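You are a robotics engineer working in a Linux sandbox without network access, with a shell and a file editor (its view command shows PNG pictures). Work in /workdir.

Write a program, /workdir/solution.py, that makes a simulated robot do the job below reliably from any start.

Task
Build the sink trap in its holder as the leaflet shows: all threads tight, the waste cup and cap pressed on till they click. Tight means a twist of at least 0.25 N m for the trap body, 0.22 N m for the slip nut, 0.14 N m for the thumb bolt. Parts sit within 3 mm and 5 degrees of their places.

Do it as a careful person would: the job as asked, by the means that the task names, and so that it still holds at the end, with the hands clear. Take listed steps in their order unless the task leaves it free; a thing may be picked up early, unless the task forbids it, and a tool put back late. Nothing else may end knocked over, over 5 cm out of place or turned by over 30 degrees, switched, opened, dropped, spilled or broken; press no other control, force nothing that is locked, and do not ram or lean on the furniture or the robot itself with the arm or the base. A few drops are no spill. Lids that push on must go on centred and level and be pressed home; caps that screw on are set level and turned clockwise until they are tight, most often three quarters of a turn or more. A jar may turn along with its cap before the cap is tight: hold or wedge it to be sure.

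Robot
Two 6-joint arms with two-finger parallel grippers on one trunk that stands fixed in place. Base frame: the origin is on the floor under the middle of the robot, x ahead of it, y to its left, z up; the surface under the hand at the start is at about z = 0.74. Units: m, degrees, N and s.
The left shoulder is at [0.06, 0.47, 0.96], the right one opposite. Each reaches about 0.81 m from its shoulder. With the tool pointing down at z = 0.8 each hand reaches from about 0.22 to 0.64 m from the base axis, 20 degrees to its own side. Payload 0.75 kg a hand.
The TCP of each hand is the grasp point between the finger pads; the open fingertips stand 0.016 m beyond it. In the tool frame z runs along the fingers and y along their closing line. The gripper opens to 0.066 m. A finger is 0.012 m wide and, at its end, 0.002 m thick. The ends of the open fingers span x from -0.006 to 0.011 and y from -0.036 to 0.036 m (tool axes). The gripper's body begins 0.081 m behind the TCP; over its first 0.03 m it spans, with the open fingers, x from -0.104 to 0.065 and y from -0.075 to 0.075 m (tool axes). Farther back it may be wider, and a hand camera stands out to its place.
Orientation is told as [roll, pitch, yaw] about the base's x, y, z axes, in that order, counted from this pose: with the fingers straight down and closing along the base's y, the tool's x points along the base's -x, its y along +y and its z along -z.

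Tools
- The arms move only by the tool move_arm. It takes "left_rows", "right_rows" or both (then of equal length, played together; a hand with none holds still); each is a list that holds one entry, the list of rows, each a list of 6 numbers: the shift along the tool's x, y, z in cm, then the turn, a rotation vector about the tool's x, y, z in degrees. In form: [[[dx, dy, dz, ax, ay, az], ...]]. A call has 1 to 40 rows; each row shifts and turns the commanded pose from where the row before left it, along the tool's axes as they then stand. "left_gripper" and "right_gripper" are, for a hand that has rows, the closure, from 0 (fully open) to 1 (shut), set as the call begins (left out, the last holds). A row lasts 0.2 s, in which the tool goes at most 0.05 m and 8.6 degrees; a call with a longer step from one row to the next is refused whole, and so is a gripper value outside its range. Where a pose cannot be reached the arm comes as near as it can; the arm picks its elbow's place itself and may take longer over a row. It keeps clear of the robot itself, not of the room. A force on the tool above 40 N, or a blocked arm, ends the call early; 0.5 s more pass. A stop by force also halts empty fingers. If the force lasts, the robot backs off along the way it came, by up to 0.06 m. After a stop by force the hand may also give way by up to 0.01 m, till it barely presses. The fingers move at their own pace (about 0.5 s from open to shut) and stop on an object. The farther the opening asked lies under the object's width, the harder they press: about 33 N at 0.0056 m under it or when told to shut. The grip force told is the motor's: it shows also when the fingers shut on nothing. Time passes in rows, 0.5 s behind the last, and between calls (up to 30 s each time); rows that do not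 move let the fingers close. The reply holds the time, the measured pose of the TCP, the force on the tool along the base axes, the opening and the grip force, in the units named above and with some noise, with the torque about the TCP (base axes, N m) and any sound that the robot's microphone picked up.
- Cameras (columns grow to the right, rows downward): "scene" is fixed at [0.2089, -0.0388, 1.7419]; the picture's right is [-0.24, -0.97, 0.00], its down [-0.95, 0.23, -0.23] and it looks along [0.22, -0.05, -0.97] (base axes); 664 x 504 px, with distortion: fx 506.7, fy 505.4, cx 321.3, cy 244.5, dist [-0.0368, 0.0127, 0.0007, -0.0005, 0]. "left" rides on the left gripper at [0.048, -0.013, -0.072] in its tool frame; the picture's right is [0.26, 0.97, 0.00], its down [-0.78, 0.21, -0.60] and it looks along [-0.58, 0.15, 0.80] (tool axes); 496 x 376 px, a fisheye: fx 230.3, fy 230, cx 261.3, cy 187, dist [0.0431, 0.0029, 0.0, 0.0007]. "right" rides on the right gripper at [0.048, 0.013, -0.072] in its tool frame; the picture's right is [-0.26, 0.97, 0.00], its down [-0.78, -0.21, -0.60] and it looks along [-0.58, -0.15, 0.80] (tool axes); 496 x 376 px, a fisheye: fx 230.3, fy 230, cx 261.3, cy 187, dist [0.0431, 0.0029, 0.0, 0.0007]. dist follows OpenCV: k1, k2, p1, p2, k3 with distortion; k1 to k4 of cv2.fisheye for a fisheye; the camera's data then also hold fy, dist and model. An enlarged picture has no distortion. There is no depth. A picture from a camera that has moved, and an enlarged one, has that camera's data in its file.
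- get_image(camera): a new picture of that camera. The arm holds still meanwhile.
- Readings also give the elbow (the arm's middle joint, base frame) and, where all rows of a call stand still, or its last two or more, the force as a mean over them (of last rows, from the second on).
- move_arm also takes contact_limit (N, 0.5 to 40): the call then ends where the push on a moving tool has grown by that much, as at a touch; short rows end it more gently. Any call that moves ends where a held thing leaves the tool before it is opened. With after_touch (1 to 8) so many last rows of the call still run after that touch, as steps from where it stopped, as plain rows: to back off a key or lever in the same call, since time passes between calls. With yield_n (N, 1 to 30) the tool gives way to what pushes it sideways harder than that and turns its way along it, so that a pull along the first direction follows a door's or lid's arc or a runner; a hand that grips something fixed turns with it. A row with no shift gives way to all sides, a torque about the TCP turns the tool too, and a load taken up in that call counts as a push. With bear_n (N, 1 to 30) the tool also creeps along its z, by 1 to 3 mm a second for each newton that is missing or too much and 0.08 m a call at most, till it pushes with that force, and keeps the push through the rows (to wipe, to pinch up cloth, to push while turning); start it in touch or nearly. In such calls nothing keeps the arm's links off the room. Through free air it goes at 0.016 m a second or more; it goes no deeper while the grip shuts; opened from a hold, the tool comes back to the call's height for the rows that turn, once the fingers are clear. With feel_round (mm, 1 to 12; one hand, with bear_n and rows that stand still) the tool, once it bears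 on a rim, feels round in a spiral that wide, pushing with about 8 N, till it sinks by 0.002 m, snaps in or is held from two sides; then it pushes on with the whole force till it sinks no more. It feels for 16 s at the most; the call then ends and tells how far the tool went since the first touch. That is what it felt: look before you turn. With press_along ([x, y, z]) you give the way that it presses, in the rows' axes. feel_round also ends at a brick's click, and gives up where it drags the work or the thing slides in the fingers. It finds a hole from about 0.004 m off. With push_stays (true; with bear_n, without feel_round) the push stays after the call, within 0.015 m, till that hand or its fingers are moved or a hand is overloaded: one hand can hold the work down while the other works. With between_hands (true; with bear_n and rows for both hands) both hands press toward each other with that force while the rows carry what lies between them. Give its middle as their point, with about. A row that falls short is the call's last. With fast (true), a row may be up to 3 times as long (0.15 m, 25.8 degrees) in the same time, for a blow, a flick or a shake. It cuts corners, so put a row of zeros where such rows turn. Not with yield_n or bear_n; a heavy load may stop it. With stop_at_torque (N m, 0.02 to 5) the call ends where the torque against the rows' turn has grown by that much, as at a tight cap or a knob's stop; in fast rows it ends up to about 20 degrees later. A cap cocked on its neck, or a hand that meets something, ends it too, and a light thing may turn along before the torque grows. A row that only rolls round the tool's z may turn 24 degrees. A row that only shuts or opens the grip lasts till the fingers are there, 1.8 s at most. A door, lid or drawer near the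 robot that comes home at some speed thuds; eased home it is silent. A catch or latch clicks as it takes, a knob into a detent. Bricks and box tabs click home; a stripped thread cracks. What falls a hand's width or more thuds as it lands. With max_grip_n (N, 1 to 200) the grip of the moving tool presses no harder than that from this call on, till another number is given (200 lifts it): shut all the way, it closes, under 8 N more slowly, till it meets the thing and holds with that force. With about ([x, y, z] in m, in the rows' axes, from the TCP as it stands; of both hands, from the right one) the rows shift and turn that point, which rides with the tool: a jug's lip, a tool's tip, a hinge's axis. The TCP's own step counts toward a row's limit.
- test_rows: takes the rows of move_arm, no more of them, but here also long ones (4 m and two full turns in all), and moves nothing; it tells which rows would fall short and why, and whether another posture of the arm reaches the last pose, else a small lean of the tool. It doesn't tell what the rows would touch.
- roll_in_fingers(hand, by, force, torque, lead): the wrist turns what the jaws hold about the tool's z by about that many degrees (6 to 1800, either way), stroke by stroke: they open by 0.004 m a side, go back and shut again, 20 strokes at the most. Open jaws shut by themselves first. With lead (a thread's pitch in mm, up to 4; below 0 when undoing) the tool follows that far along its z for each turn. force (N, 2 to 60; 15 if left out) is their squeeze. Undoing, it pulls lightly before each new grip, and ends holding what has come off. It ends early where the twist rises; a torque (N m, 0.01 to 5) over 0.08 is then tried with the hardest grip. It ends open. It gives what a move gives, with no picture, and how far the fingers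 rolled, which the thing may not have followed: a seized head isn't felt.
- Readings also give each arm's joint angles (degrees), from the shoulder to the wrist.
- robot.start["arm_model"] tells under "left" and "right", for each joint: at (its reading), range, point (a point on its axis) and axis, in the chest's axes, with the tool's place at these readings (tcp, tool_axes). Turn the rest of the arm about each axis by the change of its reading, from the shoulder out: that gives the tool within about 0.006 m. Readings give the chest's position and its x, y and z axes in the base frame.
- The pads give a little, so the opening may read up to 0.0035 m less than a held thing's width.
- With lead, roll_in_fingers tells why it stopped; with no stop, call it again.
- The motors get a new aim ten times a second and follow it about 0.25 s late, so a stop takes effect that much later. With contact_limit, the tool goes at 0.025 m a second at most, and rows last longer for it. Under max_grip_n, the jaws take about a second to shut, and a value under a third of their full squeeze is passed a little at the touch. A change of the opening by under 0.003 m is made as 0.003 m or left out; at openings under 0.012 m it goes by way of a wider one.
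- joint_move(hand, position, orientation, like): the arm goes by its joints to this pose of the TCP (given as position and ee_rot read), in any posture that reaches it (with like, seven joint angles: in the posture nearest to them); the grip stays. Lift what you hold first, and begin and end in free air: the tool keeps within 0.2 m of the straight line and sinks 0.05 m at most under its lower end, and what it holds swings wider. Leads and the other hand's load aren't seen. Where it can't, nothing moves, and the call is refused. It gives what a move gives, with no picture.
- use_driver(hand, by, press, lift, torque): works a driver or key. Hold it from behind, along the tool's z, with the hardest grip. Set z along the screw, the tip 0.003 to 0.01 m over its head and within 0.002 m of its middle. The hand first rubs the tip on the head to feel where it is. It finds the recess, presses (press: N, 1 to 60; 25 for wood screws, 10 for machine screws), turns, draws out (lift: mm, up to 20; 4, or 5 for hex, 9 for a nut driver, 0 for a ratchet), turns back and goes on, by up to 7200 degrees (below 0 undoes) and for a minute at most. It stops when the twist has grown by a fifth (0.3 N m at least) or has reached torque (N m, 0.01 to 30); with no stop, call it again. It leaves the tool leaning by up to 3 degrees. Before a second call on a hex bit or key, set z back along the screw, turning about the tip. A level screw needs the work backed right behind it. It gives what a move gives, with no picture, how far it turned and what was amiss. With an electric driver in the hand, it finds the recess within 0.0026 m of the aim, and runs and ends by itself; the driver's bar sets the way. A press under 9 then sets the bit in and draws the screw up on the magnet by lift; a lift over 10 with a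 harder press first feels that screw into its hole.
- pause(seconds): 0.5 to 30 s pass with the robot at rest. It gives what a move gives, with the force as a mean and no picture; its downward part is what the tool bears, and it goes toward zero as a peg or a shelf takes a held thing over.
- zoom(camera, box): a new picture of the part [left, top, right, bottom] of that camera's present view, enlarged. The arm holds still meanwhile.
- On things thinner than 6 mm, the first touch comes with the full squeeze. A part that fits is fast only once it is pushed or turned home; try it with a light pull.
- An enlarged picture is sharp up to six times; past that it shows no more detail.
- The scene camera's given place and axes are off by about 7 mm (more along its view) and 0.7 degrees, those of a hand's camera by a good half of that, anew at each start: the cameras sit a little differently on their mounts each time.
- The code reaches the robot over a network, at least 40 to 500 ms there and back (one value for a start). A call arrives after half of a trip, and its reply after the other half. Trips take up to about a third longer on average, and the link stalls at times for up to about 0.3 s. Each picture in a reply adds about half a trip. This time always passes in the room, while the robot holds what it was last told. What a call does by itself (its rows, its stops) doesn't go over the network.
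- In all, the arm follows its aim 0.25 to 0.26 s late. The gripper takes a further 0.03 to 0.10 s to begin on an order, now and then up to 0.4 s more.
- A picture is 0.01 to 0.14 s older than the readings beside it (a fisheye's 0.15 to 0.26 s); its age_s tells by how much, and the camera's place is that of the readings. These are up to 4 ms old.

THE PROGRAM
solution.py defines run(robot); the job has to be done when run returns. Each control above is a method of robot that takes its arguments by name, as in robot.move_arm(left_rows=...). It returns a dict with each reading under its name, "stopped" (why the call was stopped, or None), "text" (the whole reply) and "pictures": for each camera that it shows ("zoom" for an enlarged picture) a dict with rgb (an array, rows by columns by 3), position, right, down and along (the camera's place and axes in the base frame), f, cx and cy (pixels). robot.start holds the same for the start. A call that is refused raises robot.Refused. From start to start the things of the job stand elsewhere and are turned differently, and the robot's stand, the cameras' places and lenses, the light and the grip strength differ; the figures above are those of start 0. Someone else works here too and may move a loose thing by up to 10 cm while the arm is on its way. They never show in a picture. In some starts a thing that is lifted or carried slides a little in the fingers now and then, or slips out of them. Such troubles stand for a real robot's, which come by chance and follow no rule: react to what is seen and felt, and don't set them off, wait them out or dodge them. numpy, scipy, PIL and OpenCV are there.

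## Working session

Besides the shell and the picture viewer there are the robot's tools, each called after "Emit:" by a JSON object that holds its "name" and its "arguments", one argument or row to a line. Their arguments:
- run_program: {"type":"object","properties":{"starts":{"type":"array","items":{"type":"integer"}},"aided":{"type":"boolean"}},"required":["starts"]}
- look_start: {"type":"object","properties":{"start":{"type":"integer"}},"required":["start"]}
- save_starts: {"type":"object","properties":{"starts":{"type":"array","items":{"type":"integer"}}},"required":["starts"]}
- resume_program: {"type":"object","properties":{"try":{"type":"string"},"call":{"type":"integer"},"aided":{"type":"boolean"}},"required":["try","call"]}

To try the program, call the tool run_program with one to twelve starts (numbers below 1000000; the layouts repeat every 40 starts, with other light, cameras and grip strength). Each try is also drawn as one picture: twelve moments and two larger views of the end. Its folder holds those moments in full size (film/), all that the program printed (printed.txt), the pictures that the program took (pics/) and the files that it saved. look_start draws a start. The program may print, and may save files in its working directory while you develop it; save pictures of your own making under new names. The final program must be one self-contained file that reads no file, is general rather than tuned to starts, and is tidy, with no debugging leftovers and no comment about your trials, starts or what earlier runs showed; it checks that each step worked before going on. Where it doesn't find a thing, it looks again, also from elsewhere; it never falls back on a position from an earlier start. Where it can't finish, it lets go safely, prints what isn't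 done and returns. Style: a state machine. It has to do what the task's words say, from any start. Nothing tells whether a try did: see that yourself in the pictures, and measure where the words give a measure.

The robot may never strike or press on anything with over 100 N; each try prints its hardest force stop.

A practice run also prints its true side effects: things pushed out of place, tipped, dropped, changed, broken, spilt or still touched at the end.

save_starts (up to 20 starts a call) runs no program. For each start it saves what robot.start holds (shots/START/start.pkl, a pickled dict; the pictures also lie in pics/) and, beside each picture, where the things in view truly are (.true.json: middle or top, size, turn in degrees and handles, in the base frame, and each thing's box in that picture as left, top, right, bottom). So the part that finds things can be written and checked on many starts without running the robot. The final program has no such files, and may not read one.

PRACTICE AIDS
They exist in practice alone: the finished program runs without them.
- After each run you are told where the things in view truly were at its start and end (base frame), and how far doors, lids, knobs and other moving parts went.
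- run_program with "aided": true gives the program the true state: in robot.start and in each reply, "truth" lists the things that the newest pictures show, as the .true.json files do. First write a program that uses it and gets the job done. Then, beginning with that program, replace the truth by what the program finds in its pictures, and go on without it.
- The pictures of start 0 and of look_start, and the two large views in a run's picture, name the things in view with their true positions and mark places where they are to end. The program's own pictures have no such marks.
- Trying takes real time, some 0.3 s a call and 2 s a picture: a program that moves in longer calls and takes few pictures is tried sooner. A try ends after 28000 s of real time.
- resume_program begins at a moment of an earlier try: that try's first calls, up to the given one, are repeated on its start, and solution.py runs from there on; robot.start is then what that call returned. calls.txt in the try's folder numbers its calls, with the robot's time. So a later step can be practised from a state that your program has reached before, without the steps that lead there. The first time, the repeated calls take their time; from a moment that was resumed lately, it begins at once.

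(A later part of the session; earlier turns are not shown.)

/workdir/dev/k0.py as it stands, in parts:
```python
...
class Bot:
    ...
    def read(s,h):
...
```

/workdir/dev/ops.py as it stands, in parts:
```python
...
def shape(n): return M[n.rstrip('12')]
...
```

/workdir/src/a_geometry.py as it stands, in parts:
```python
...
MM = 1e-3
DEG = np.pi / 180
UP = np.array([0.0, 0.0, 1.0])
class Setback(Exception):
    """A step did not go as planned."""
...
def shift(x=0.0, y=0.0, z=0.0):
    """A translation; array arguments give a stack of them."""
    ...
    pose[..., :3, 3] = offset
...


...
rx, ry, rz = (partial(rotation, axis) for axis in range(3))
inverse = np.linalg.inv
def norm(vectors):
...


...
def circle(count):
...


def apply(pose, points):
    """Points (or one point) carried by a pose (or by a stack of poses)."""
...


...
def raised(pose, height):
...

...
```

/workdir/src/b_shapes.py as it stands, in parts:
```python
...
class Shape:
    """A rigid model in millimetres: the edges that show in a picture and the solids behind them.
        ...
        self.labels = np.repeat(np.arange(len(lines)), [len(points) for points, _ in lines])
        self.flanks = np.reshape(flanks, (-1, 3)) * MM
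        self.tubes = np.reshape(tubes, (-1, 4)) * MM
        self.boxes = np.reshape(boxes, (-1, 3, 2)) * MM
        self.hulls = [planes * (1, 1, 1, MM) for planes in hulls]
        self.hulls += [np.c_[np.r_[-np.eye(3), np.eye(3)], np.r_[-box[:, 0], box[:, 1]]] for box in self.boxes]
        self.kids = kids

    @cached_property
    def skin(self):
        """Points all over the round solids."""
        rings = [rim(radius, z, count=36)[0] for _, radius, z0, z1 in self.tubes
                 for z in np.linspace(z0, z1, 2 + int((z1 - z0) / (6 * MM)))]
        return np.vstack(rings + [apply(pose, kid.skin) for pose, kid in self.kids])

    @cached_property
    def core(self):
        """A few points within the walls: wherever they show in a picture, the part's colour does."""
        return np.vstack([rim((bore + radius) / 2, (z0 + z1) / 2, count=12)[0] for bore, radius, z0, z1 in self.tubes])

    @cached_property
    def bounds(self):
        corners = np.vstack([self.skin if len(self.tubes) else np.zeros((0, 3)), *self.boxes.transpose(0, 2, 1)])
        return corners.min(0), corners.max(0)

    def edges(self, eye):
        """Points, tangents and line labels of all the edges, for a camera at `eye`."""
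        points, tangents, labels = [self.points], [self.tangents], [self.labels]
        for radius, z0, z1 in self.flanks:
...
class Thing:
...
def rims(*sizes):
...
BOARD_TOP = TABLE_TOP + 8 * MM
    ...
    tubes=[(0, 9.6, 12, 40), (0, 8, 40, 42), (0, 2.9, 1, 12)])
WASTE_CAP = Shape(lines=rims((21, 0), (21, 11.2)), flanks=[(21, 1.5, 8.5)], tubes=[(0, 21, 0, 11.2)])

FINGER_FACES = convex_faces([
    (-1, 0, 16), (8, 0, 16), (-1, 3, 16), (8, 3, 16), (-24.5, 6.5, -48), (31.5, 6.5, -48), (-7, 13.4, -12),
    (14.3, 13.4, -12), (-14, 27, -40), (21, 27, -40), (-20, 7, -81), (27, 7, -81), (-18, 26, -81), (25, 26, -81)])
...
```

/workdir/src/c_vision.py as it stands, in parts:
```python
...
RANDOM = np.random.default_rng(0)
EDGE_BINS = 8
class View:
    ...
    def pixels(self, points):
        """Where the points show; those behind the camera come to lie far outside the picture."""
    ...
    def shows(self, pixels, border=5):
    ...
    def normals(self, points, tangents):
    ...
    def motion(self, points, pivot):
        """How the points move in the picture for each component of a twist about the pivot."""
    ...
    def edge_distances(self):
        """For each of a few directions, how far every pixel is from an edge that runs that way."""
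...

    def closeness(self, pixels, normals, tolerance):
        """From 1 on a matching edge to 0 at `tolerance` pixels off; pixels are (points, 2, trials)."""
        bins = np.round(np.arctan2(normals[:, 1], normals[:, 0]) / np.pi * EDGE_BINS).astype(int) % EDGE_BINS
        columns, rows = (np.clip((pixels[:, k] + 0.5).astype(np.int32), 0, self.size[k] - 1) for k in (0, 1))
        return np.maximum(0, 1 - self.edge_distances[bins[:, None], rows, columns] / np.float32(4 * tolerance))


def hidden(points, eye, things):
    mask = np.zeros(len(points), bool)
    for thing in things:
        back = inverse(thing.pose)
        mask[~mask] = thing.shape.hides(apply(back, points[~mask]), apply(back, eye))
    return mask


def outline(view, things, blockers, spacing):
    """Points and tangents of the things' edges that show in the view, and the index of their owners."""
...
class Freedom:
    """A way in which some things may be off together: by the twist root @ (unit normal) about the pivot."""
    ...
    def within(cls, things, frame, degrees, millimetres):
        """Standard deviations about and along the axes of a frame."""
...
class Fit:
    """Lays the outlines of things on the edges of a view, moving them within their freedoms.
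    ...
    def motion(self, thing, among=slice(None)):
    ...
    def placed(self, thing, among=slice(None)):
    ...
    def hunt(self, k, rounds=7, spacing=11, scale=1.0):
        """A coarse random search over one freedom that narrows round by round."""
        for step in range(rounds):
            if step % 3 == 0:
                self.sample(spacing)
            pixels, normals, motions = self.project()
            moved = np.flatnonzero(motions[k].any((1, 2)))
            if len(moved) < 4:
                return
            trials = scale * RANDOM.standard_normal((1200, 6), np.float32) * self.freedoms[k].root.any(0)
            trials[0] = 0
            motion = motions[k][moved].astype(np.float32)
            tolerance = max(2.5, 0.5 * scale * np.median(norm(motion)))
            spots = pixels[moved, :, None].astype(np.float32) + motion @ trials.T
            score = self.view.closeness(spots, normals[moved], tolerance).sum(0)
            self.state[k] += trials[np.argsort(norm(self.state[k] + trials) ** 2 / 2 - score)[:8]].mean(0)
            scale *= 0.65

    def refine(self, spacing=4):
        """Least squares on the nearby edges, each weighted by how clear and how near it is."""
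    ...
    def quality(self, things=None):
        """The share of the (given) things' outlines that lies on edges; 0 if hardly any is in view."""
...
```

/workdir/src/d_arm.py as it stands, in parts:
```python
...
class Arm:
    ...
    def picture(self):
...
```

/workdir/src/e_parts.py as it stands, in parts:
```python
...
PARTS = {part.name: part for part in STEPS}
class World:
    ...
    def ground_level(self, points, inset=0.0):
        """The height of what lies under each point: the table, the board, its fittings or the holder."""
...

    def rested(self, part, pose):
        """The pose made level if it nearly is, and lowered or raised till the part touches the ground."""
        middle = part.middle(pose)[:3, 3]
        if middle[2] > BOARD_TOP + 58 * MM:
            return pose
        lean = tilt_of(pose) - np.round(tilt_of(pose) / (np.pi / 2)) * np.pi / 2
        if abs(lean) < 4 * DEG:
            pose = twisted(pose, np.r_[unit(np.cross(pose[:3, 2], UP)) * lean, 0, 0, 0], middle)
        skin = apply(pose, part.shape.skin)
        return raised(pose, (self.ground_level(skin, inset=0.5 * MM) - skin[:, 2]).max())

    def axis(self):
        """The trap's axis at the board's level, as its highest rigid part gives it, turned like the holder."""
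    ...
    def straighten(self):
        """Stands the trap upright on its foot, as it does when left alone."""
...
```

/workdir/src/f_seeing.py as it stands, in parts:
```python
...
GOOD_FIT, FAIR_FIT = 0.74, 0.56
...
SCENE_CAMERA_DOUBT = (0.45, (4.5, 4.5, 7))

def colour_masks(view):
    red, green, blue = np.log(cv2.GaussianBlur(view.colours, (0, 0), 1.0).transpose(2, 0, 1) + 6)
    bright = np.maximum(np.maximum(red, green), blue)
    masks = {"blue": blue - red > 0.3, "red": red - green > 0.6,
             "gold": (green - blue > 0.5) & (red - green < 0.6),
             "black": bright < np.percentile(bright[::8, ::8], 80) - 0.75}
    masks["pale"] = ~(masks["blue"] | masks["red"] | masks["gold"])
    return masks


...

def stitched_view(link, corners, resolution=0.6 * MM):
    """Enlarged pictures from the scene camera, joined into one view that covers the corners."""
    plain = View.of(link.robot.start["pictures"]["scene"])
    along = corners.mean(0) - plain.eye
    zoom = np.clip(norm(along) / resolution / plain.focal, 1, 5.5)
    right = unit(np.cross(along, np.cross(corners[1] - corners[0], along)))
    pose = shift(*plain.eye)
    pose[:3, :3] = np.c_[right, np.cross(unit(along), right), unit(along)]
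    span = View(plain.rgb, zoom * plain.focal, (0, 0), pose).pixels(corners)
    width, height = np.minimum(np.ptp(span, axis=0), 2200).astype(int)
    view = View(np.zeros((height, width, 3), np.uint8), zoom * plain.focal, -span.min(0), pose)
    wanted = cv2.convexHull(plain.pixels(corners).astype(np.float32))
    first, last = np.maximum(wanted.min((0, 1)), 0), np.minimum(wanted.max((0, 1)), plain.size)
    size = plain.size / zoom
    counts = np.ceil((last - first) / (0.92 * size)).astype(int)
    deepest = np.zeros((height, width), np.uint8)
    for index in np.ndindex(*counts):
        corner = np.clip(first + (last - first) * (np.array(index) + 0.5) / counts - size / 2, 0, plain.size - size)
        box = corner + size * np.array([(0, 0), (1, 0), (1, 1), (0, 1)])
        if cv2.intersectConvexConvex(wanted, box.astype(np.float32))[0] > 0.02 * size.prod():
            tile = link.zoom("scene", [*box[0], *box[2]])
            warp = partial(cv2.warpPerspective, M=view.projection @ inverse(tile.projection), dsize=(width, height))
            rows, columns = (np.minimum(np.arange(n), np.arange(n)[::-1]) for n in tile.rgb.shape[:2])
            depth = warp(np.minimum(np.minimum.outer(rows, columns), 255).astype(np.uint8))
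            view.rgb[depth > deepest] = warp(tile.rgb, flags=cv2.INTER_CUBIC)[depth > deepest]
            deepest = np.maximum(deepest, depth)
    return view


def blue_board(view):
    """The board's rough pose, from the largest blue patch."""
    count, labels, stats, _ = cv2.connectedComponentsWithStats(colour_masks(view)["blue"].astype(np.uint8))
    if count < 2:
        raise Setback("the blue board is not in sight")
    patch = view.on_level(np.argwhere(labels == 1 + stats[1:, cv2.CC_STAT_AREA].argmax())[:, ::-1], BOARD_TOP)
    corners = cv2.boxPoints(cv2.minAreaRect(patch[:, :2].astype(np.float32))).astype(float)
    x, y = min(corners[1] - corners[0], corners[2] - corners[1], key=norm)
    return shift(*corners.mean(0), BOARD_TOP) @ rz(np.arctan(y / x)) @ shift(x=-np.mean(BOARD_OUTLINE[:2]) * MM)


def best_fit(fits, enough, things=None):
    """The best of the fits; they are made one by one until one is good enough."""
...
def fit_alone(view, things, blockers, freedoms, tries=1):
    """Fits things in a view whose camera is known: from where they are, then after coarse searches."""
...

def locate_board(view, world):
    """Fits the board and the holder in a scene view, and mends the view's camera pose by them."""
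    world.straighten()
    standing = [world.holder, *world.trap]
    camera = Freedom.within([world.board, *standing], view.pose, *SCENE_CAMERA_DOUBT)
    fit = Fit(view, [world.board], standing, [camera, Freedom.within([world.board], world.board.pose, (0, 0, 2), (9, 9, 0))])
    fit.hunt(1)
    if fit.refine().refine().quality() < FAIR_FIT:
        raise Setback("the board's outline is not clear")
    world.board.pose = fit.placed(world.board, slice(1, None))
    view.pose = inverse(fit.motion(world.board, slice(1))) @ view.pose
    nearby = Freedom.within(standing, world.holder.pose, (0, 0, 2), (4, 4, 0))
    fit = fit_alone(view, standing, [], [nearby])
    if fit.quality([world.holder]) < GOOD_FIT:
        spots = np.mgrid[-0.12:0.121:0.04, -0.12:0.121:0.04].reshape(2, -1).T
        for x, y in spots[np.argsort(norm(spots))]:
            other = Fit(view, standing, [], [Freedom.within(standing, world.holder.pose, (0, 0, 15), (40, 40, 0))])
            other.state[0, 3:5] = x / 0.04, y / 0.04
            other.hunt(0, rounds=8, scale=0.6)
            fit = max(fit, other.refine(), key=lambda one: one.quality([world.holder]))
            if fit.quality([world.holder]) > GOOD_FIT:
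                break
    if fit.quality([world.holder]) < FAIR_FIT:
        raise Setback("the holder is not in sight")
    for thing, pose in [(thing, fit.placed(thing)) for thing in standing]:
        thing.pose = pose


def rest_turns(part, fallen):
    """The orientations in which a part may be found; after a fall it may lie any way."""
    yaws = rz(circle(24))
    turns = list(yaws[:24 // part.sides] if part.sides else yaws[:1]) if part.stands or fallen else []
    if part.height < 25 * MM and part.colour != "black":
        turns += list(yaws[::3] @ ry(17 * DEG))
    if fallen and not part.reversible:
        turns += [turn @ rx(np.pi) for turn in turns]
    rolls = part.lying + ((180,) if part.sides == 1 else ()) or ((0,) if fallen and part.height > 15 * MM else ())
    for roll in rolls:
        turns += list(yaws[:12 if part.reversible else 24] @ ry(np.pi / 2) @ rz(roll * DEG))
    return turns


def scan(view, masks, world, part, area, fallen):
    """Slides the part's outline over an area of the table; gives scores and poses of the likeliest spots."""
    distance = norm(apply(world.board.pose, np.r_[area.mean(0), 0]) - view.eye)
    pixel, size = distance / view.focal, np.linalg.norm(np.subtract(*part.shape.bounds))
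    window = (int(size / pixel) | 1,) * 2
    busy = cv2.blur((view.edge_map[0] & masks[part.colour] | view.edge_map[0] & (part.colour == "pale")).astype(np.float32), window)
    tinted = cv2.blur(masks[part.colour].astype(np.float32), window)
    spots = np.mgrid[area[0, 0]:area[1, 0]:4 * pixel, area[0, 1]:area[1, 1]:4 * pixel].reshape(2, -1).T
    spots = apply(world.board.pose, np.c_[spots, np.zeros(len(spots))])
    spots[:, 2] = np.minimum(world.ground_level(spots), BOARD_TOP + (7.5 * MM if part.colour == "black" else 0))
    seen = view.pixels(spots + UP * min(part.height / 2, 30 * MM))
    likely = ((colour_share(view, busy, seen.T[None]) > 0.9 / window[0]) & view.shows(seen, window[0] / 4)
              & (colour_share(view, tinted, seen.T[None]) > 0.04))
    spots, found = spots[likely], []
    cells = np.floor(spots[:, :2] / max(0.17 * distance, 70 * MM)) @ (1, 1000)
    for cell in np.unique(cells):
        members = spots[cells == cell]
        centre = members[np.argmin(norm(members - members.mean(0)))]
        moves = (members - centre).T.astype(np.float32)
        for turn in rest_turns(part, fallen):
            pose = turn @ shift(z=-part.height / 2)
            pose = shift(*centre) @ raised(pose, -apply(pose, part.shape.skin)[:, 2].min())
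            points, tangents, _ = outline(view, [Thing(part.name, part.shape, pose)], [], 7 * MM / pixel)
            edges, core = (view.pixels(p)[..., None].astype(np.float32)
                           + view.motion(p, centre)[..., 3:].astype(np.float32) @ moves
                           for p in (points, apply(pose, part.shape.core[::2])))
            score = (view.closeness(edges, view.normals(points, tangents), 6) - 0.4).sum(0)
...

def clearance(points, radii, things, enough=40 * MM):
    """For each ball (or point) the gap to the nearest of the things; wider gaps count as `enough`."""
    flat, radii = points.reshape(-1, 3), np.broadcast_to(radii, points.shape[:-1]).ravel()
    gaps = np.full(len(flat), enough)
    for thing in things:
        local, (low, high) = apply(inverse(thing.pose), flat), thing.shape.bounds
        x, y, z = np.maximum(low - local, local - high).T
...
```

View /tmp/m.png

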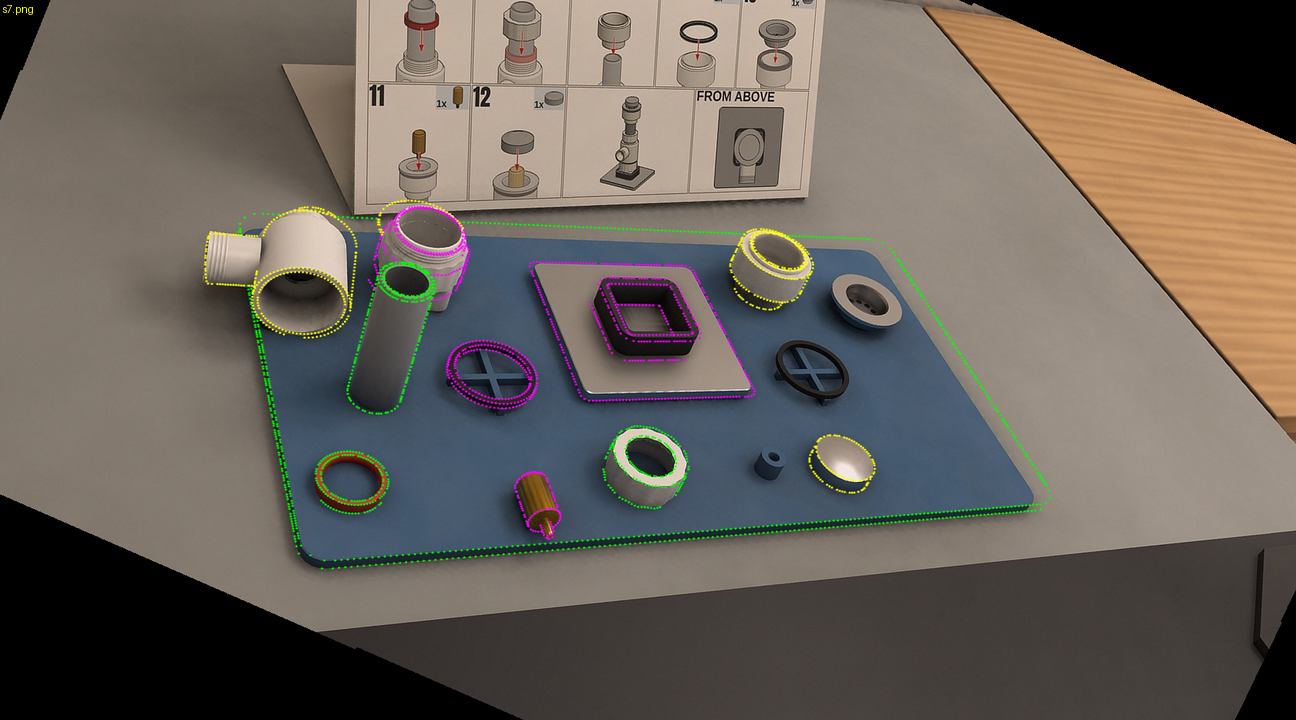

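```bash
cd /workdir/src && python3 - <<'E'
s=open('b_shapes.py').read()
s=s.replace("WASTE_CAP = Shape(lines=rims((21, 0), (21, 11.2)), flanks=[(21, 1.5, 8.5)], tubes=[(0, 21, 0, 11.2)])",
"""WASTE_CAP = Shape(
    lines=rims((21, 0), (21, 11.2)),
    flanks=[(21, 1.5, 8.5)],
    tubes=[(0, 21, 0, 11.2), (0, 15, 11.2, 12.5), (0, 6, 12.5, 13.8)])""")
open('b_shapes.py','w').write(s)
s=open('c_vision.py').read()
a=s.index('    def closeness('); b=s.index('def hidden(')
s=s[:a]+'''    def index(self, pixels):
        """Places of pixels (points, 2, ...) in the flattened picture."""
        whole = np.rint(pixels).astype(np.int32)
        return whole[:, 1] * np.int32(self.size[0]) + whole[:, 0]

    def closeness(self, indices, normals, tolerance):
        """Over points (rows), the sum of: 1 on a matching edge, falling to 0 at `tolerance` pixels off."""
        bins = np.rint(np.arctan2(normals[:, 1], normals[:, 0]) / np.pi * EDGE_BINS).astype(np.int32) % EDGE_BINS
        distances = self.edge_distances.take(indices + bins[:, None] * np.int32(self.size.prod()), mode="clip")
        limit = np.uint8(min(4 * tolerance, 255))
        return len(normals) - np.minimum(distances, limit).sum(0, np.int32) / limit


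'''+s[b:]
s=s.replace('''            spots = pixels[moved, :, None].astype(np.float32) + motion @ trials.T
            score = self.view.closeness(spots, normals[moved], tolerance).sum(0)
''','''            spots = pixels[moved, :, None].astype(np.float32) + motion @ trials.T
            score = self.view.closeness(self.view.index(spots), normals[moved], tolerance)
''')
s=s.replace("trials = scale * RANDOM.standard_normal((1200, 6), np.float32) * self.freedoms[k].root.any(0)","trials = RANDOM.standard_normal((1200, 6), np.float32) * np.float32(scale) * self.freedoms[k].root.any(0)")
s=s.replace('''    @cached_property
    def edge_map(self):''','''    @cached_property
    def masks(self):
        """Which pixels may show a thing of each colour."""
        red, green, blue = np.log(cv2.GaussianBlur(self.colours, (0, 0), 1.0).transpose(2, 0, 1) + 6)
        bright = np.maximum(np.maximum(red, green), blue)
        masks = {"blue": blue - red > 0.3, "red": red - green > 0.6,
                 "gold": (green - blue > 0.5) & (red - green < 0.6),
                 "black": bright < np.percentile(bright[::8, ::8], 80) - 0.75}
        masks["pale"] = ~(masks["blue"] | masks["red"] | masks["gold"])
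        return masks

    @cached_property
    def edge_map(self):''')
open('c_vision.py','w').write(s)
s=open('f_seeing.py').read()
a=s.index('def colour_masks('); b=s.index('def stitched_view(')
s=s[:a]+s[b:]
s=s.replace('colour_masks(view)["blue"]','view.masks["blue"]')
a=s.index('def locate_board('); b=s.index('    nearby = Freedom')
s=s[:a]+'''def locate_board(view, world):
    """Fits the board and the holder in a scene view, and mends the view's camera pose by them."""
    world.straighten()
    standing = [world.holder, *world.trap]
    freedoms = [Freedom.within([world.board], view.pose, *SCENE_CAMERA_DOUBT),
                Freedom.within([world.board], world.board.pose, (0, 0, 2), (10, 10, 0))]

    def fits():
        for _ in range(4):
            fit = Fit(view, [world.board], [], freedoms)
            for k, scale in ((1, 1.0), (0, 1.2), (1, 0.2), (0, 0.4)):
                fit.hunt(k, rounds=5, spacing=20, scale=scale)
            yield fit.refine().refine()

    fit = best_fit(fits(), GOOD_FIT)
    if fit.quality() < FAIR_FIT:
        raise Setback("the board's outline is not clear")
    world.board.pose = fit.placed(world.board, slice(1, None))
    view.pose = inverse(fit.motion(world.board, slice(1))) @ view.pose
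    if not world.trap:
        world.holder.pose = world.board.pose
'''+s[b:]
a=s.index('def rest_turns('); b=s.index('def clearance(')
s=s[:a]+'''def rest_turns(part, fallen):
    """The orientations in which a part may be found; after a fall it may lie any way."""
    yaws = rz(circle(16))
    turns = list(yaws[:16 // part.sides] if part.sides else yaws[:1]) if part.stands or fallen else []
    if part.height < 25 * MM and part.colour != "black":
        turns += list(rz(circle(4)) @ ry(17 * DEG))
    if fallen and not part.reversible:
        turns += [turn @ rx(np.pi) for turn in turns]
    rolls = part.lying or ((0,) if fallen and part.height > 15 * MM else ())
    for roll in rolls + ((180,) if part.sides == 1 else ()):
        turns += list(yaws[:8 if part.reversible else 16] @ ry(np.pi / 2) @ rz(roll * DEG))
    return [raised(turn, -apply(turn, part.shape.skin)[:, 2].min()) @ shift() for turn in
            (turn @ shift(z=-part.height / 2) for turn in turns)]


def scan(view, world, part, area, fallen):
    """Slides the part's outline over an area of the table; gives the likeliest poses, the best first."""
    distance = norm(apply(world.board.pose, np.r_[area.mean(0), 0]) - view.eye)
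    pixel, mask = distance / view.focal, view.masks[part.colour]
    window = int(norm(np.subtract(*part.shape.bounds)) / pixel)
    busy, tinted = (cv2.blur(image.astype(np.float32), (window, window)) for image in (view.edge_map[0], mask))
    spots = np.mgrid[area[0, 0]:area[1, 0]:4 * pixel, area[0, 1]:area[1, 1]:4 * pixel].reshape(2, -1).T
    spots = apply(world.board.pose, np.c_[spots, np.zeros(len(spots))])
    spots[:, 2] = np.minimum(world.ground_level(spots), BOARD_TOP + (7.5 * MM if part.colour == "black" else 0))
    seen = view.pixels(spots + UP * min(part.height / 2, 30 * MM))
    places = view.index(seen)
    likely = (view.shows(seen, window / 4) & (busy.take(places, mode="clip") > 1.2 / window)
              & (tinted.take(places, mode="clip") > 0.04))
    spots, places, found = spots[likely], places[likely], []
    cells = np.floor((spots[:, :2] - spots[:, :2].min(0, initial=1)) / max(0.16 * distance, 50 * MM)) @ (1, 1000)
    turns = rest_turns(part, fallen)
    for cell in np.unique(cells):
        members, moves = spots[cells == cell], places[cells == cell]
        middle = np.argmin(norm(members - members.mean(0)))
        for turn in turns:
            pose = shift(*members[middle]) @ turn
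            points, tangents, _ = outline(view, [Thing(part.name, part.shape, pose)], [], 8 * MM / pixel)
            edges, core = (view.index(view.pixels(p))[:, None] + (moves - moves[middle])
                           for p in (points, apply(pose, part.shape.core[::2])))
            score = view.closeness(edges, view.normals(points, tangents), 7) - 0.4 * len(points)
            score[mask.take(core, mode="clip").mean(0) < 0.35] = 0
            for _ in range(2):
                best = score.argmax()
                if score[best] > 0:
                    found.append((score[best], shift(*members[best]) @ turn))
                score[(abs(members - members[best]) < 25 * MM).all(1)] = 0
    return [pose for _, pose in sorted(found, key=lambda entry: -entry[0])]


def candidates(view, world, part, area, blockers, fallen):
    """The poses in which the part fits well, each with its evidence. A level one is believed sooner."""
    tried, found = [], []
    for pose in scan(view, world, part, area, fallen):
        middle = part.middle(pose)[:3, 3]
        if sum(norm(middle - other) < 20 * MM for other in tried) >= 2:
            continue
        tried.append(middle)
        thing = Thing(part.name, part.shape, pose)
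        for lean, tries, belief in ((8, 1, 0.0), (6, 0, 0.9), (0.7, 0, 1.0)):
            thing.pose = world.rested(part, thing.pose, level_within=4 if lean > 1 else 25)
            fit = fit_alone(view, [thing], blockers, loose_freedoms(part, thing, lean, 2.5), tries)
            thing.pose = fit.placed(thing)
            if fit.quality() < FAIR_FIT - 0.1:
                break
            if belief and fit.quality() > FAIR_FIT and shows_colour(view, part, thing.pose, blockers):
                found.append((belief * (fit.weights - FAIR_FIT).sum(), thing.pose))
        if len(tried) == 10:
            break
    return found


def shows_colour(view, part, pose, blockers):
    core = apply(pose, part.shape.core)
    core = core[view.shows(view.pixels(core)) & ~hidden(core, view.eye, blockers)]
    return len(core) > 2 and view.masks[part.colour].take(view.index(view.pixels(core))).mean() > 0.45


def loose_freedoms(part, thing, lean, slide):
    """A loose part may lean, turn and slide on the ground, and spin about its own axis."""
    middle = part.middle(thing.pose)
    return [Freedom.within([thing], shift(*middle[:3, 3]), (lean, lean, 7), (slide, slide, 0.6 + lean / 10)),
            Freedom.within([thing], middle, (0, 0, 8), 0)]


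def find_parts(view, world, parts, area, blockers=(), fallen=False):
    """Finds these parts in a view and notes them as loose; the best evidence has the first choice."""
    blockers = [world.holder, *world.trap, *blockers]
    kinds = {part.shape: part for part in parts}
    found = {shape: candidates(view, world, part, area, blockers, fallen) for shape, part in kinds.items()}
    offers = [(evidence, part, pose) for part in parts for evidence, pose in found[part.shape]]
    for _, part, pose in sorted(offers, key=lambda offer: -offer[0]):
        others = [*world.loose.values(), *world.trap]
        gaps = [norm((part.middle(pose) - PARTS[thing.name].middle(thing.pose))[:2, 3]) for thing in others]
        overlap = np.mean(clearance(apply(pose, part.shape.core), 0, others) < 0)
        if part.name not in world.loose and min(gaps, default=1) > 20 * MM and overlap < 0.15:
            world.loose[part.name] = Thing(part.name, part.shape, pose)


'''+s[b:]
s=s.replace('''    return [raised(turn, -apply(turn, part.shape.skin)[:, 2].min()) @ shift() for turn in
            (turn @ shift(z=-part.height / 2) for turn in turns)]''','''    centred = np.array(turns) @ shift(z=-part.height / 2)
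    return raised(centred, -apply(centred, part.shape.skin)[..., 2].min(1))''')
open('f_seeing.py','w').write(s)
s=open('e_parts.py').read()
s=s.replace('def rested(self, part, pose):','def rested(self, part, pose, level_within=4):').replace('if abs(lean) < 4 * DEG:','if abs(lean) < level_within * DEG:')
open('e_parts.py','w').write(s)
E
cd /workdir; python3 test/survey.py;  python3 -m cProfile -s cumtime test/survey.py 0 | head -24 | cut -c1-150 | tail -16
```

```text
0 1.3+12.5s [ 0. -6.] -0.4 worst 2.6  red washer [-0. -0.  3.] tilt 8/0;
7 0.6+15.9s [-12.   2.] -0.5 worst 1.2 
        1    0.006    0.006   15.664   15.664 f_seeing.py:192(find_parts)
       10    0.009    0.001   15.347    1.535 f_seeing.py:157(candidates)
       10    0.410    0.041    8.343    0.834 f_seeing.py:123(scan)
      236    0.002    0.000    7.101    0.030 f_seeing.py:48(best_fit)
      235    0.001    0.000    6.500    0.028 f_seeing.py:59(fit_alone)
      538    0.005    0.000    6.483    0.012 f_seeing.py:61(fits)
      305    0.438    0.001    4.213    0.014 c_vision.py:220(refine)
     1885    1.125    0.001    4.010    0.002 c_vision.py:115(closeness)
     1907    0.256    0.000    3.063    0.002 c_vision.py:131(outline)
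       72    0.684    0.010    2.863    0.040 c_vision.py:202(hunt)
     3940    2.626    0.001    2.626    0.001 {method 'take' of 'numpy.ndarray' objects}
     1343    0.186    0.000    1.693    0.001 c_vision.py:191(project)
      915    0.137    0.000    1.511    0.002 c_vision.py:67(edges_near)
     2057    0.065    0.000    1.205    0.001 c_vision.py:123(hidden)
      915    0.137    0.000    1.108    0.001 c_vision.py:60(profiles)
2940/1919    0.301    0.000    1.063    0.001 b_shapes.py:74(edges)
```

```bash
cd /workdir && ls -la . src test dev && cat mk.py
```

```text
.:
total 204
drwxr-xr-x  9 agent agent  4096 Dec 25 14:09 .
drwxr-xr-x 22 root  root   4096 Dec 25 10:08 ..
-rw-r--r--  1 agent agent 94023 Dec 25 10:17 T.pkl
-rw-r--r--  1 agent agent   311 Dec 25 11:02 build.py
drwxr-xr-x  2 agent agent  4096 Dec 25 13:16 dev
-rw-r--r--  1 agent agent   172 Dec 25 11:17 last.sh
-rw-r--r--  1 agent agent   222 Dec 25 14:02 mk.py
-rw-r--r--  1 agent agent   668 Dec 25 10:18 mont.py
drwxr-xr-x  2 agent agent  4096 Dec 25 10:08 pics
drwxr-xr-x 39 agent agent  4096 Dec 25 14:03 runs
drwxr-xr-x 42 agent agent  4096 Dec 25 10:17 shots
-rw-r--r--  1 agent agent 48782 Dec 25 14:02 solution.py
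drwxr-xr-x  2 agent agent  4096 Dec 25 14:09 src
drwxr-xr-x  3 agent agent  4096 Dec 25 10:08 start0
-rw-r--r--  1 agent agent   715 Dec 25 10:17 tab.py
-rw-r--r--  1 agent agent   796 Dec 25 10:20 tab2.py
drwxr-xr-x  2 agent agent  4096 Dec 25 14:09 test

dev:
total 200
drwxr-xr-x 2 agent agent 4096 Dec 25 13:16 .
drwxr-xr-x 9 agent agent 4096 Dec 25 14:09 ..
-rw-r--r-- 1 agent agent  256 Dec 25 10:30 T004.npy
-rw-r--r-- 1 agent agent 7899 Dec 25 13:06 arm.py
-rw-r--r-- 1 agent agent 3329 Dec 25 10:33 ba.py
-rw-r--r-- 1 agent agent 3800 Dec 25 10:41 k0.py
-rw-r--r-- 1 agent agent 7772 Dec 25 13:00 ops.py
-rw-r--r-- 1 agent agent 1071 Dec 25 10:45 plot.py
-rw-r--r-- 1 agent agent 2260 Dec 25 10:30 t1.py
-rw-r--r-- 1 agent agent  589 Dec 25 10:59 t10.py
-rw-r--r-- 1 agent agent 2646 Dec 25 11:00 t11.py
-rw-r--r-- 1 agent agent  470 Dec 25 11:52 t12.py
-rw-r--r-- 1 agent agent  665 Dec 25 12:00 t13.py
-rw-r--r-- 1 agent agent 1039 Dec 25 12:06 t14.py
-rw-r--r-- 1 agent agent 2660 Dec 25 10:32 t2.py
-rw-r--r-- 1 agent agent 1626 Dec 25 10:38 t3.py
-rw-r--r-- 1 agent agent 1956 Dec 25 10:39 t4.py
-rw-r--r-- 1 agent agent  725 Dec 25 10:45 t5.py
-rw-r--r-- 1 agent agent  631 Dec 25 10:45 t6.py
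-rw-r--r-- 1 agent agent  477 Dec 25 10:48 t7.py
-rw-r--r-- 1 agent agent 1300 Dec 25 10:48 t8.py
-rw-r--r-- 1 agent agent  701 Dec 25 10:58 t9.py
-rw-r--r-- 1 agent agent 1266 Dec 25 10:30 v0.py
-rw-r--r-- 1 agent agent 9483 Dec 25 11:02 v1.py
-rw-r--r-- 1 agent agent 2971 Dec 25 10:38 v2.py
-rw-r--r-- 1 agent agent 1102 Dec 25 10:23 x0.py
-rw-r--r-- 1 agent agent 1329 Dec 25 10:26 x1.py
-rw-r--r-- 1 agent agent 1031 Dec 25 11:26 x10.py
-rw-r--r-- 1 agent agent 2259 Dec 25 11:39 x11.py
-rw-r--r-- 1 agent agent 1179 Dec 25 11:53 x12.py
-rw-r--r-- 1 agent agent 1072 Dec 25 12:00 x13.py
-rw-r--r-- 1 agent agent 1203 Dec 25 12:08 x14.py
-rw-r--r-- 1 agent agent 1270 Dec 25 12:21 x15.py
-rw-r--r-- 1 agent agent  554 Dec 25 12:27 x16.py
-rw-r--r-- 1 agent agent 1507 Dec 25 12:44 x17.py
-rw-r--r-- 1 agent agent 4531 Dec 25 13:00 x18.py
-rw-r--r-- 1 agent agent 2450 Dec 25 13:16 x19.py
-rw-r--r-- 1 agent agent 1049 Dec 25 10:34 x2.py
-rw-r--r-- 1 agent agent  816 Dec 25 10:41 x3.py
-rw-r--r-- 1 agent agent  641 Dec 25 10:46 x4.py
-rw-r--r-- 1 agent agent 1051 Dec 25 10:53 x5.py
-rw-r--r-- 1 agent agent 1262 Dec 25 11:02 x6.py
-rw-r--r-- 1 agent agent 1582 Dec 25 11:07 x7.py
-rw-r--r-- 1 agent agent 1231 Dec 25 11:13 x8.py
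-rw-r--r-- 1 agent agent 1282 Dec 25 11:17 x9.py

src:
total 84
drwxr-xr-x 2 agent agent  4096 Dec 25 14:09 .
drwxr-xr-x 9 agent agent  4096 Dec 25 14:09 ..
-rw-r--r-- 1 agent agent  6956 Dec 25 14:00 a_geometry.py
-rw-r--r-- 1 agent agent 11885 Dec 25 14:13 b_shapes.py
-rw-r--r-- 1 agent agent 14090 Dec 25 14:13 c_vision.py
-rw-r--r-- 1 agent agent 13037 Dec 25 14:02 d_arm.py
-rw-r--r-- 1 agent agent  4060 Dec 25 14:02 e_collect.py
-rw-r--r-- 1 agent agent  7131 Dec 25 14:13 e_parts.py
-rw-r--r-- 1 agent agent 11842 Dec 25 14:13 f_seeing.py

test:
total 16
drwxr-xr-x 2 agent agent 4096 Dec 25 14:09 .
drwxr-xr-x 9 agent agent 4096 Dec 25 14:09 ..
-rw-r--r-- 1 agent agent  636 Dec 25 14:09 common.py
-rw-r--r-- 1 agent agent 1609 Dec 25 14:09 survey.py
import sys
pre='''def print(*a): open('out.txt','a').write(' '.join(str(x) for x in a)+'\\n')
'''
src=''.join(open(f'/workdir/src/{f}.py').read() for f in sys.argv[1:])
open('/workdir/solution.py','w').write(src+'\n'+pre)
```

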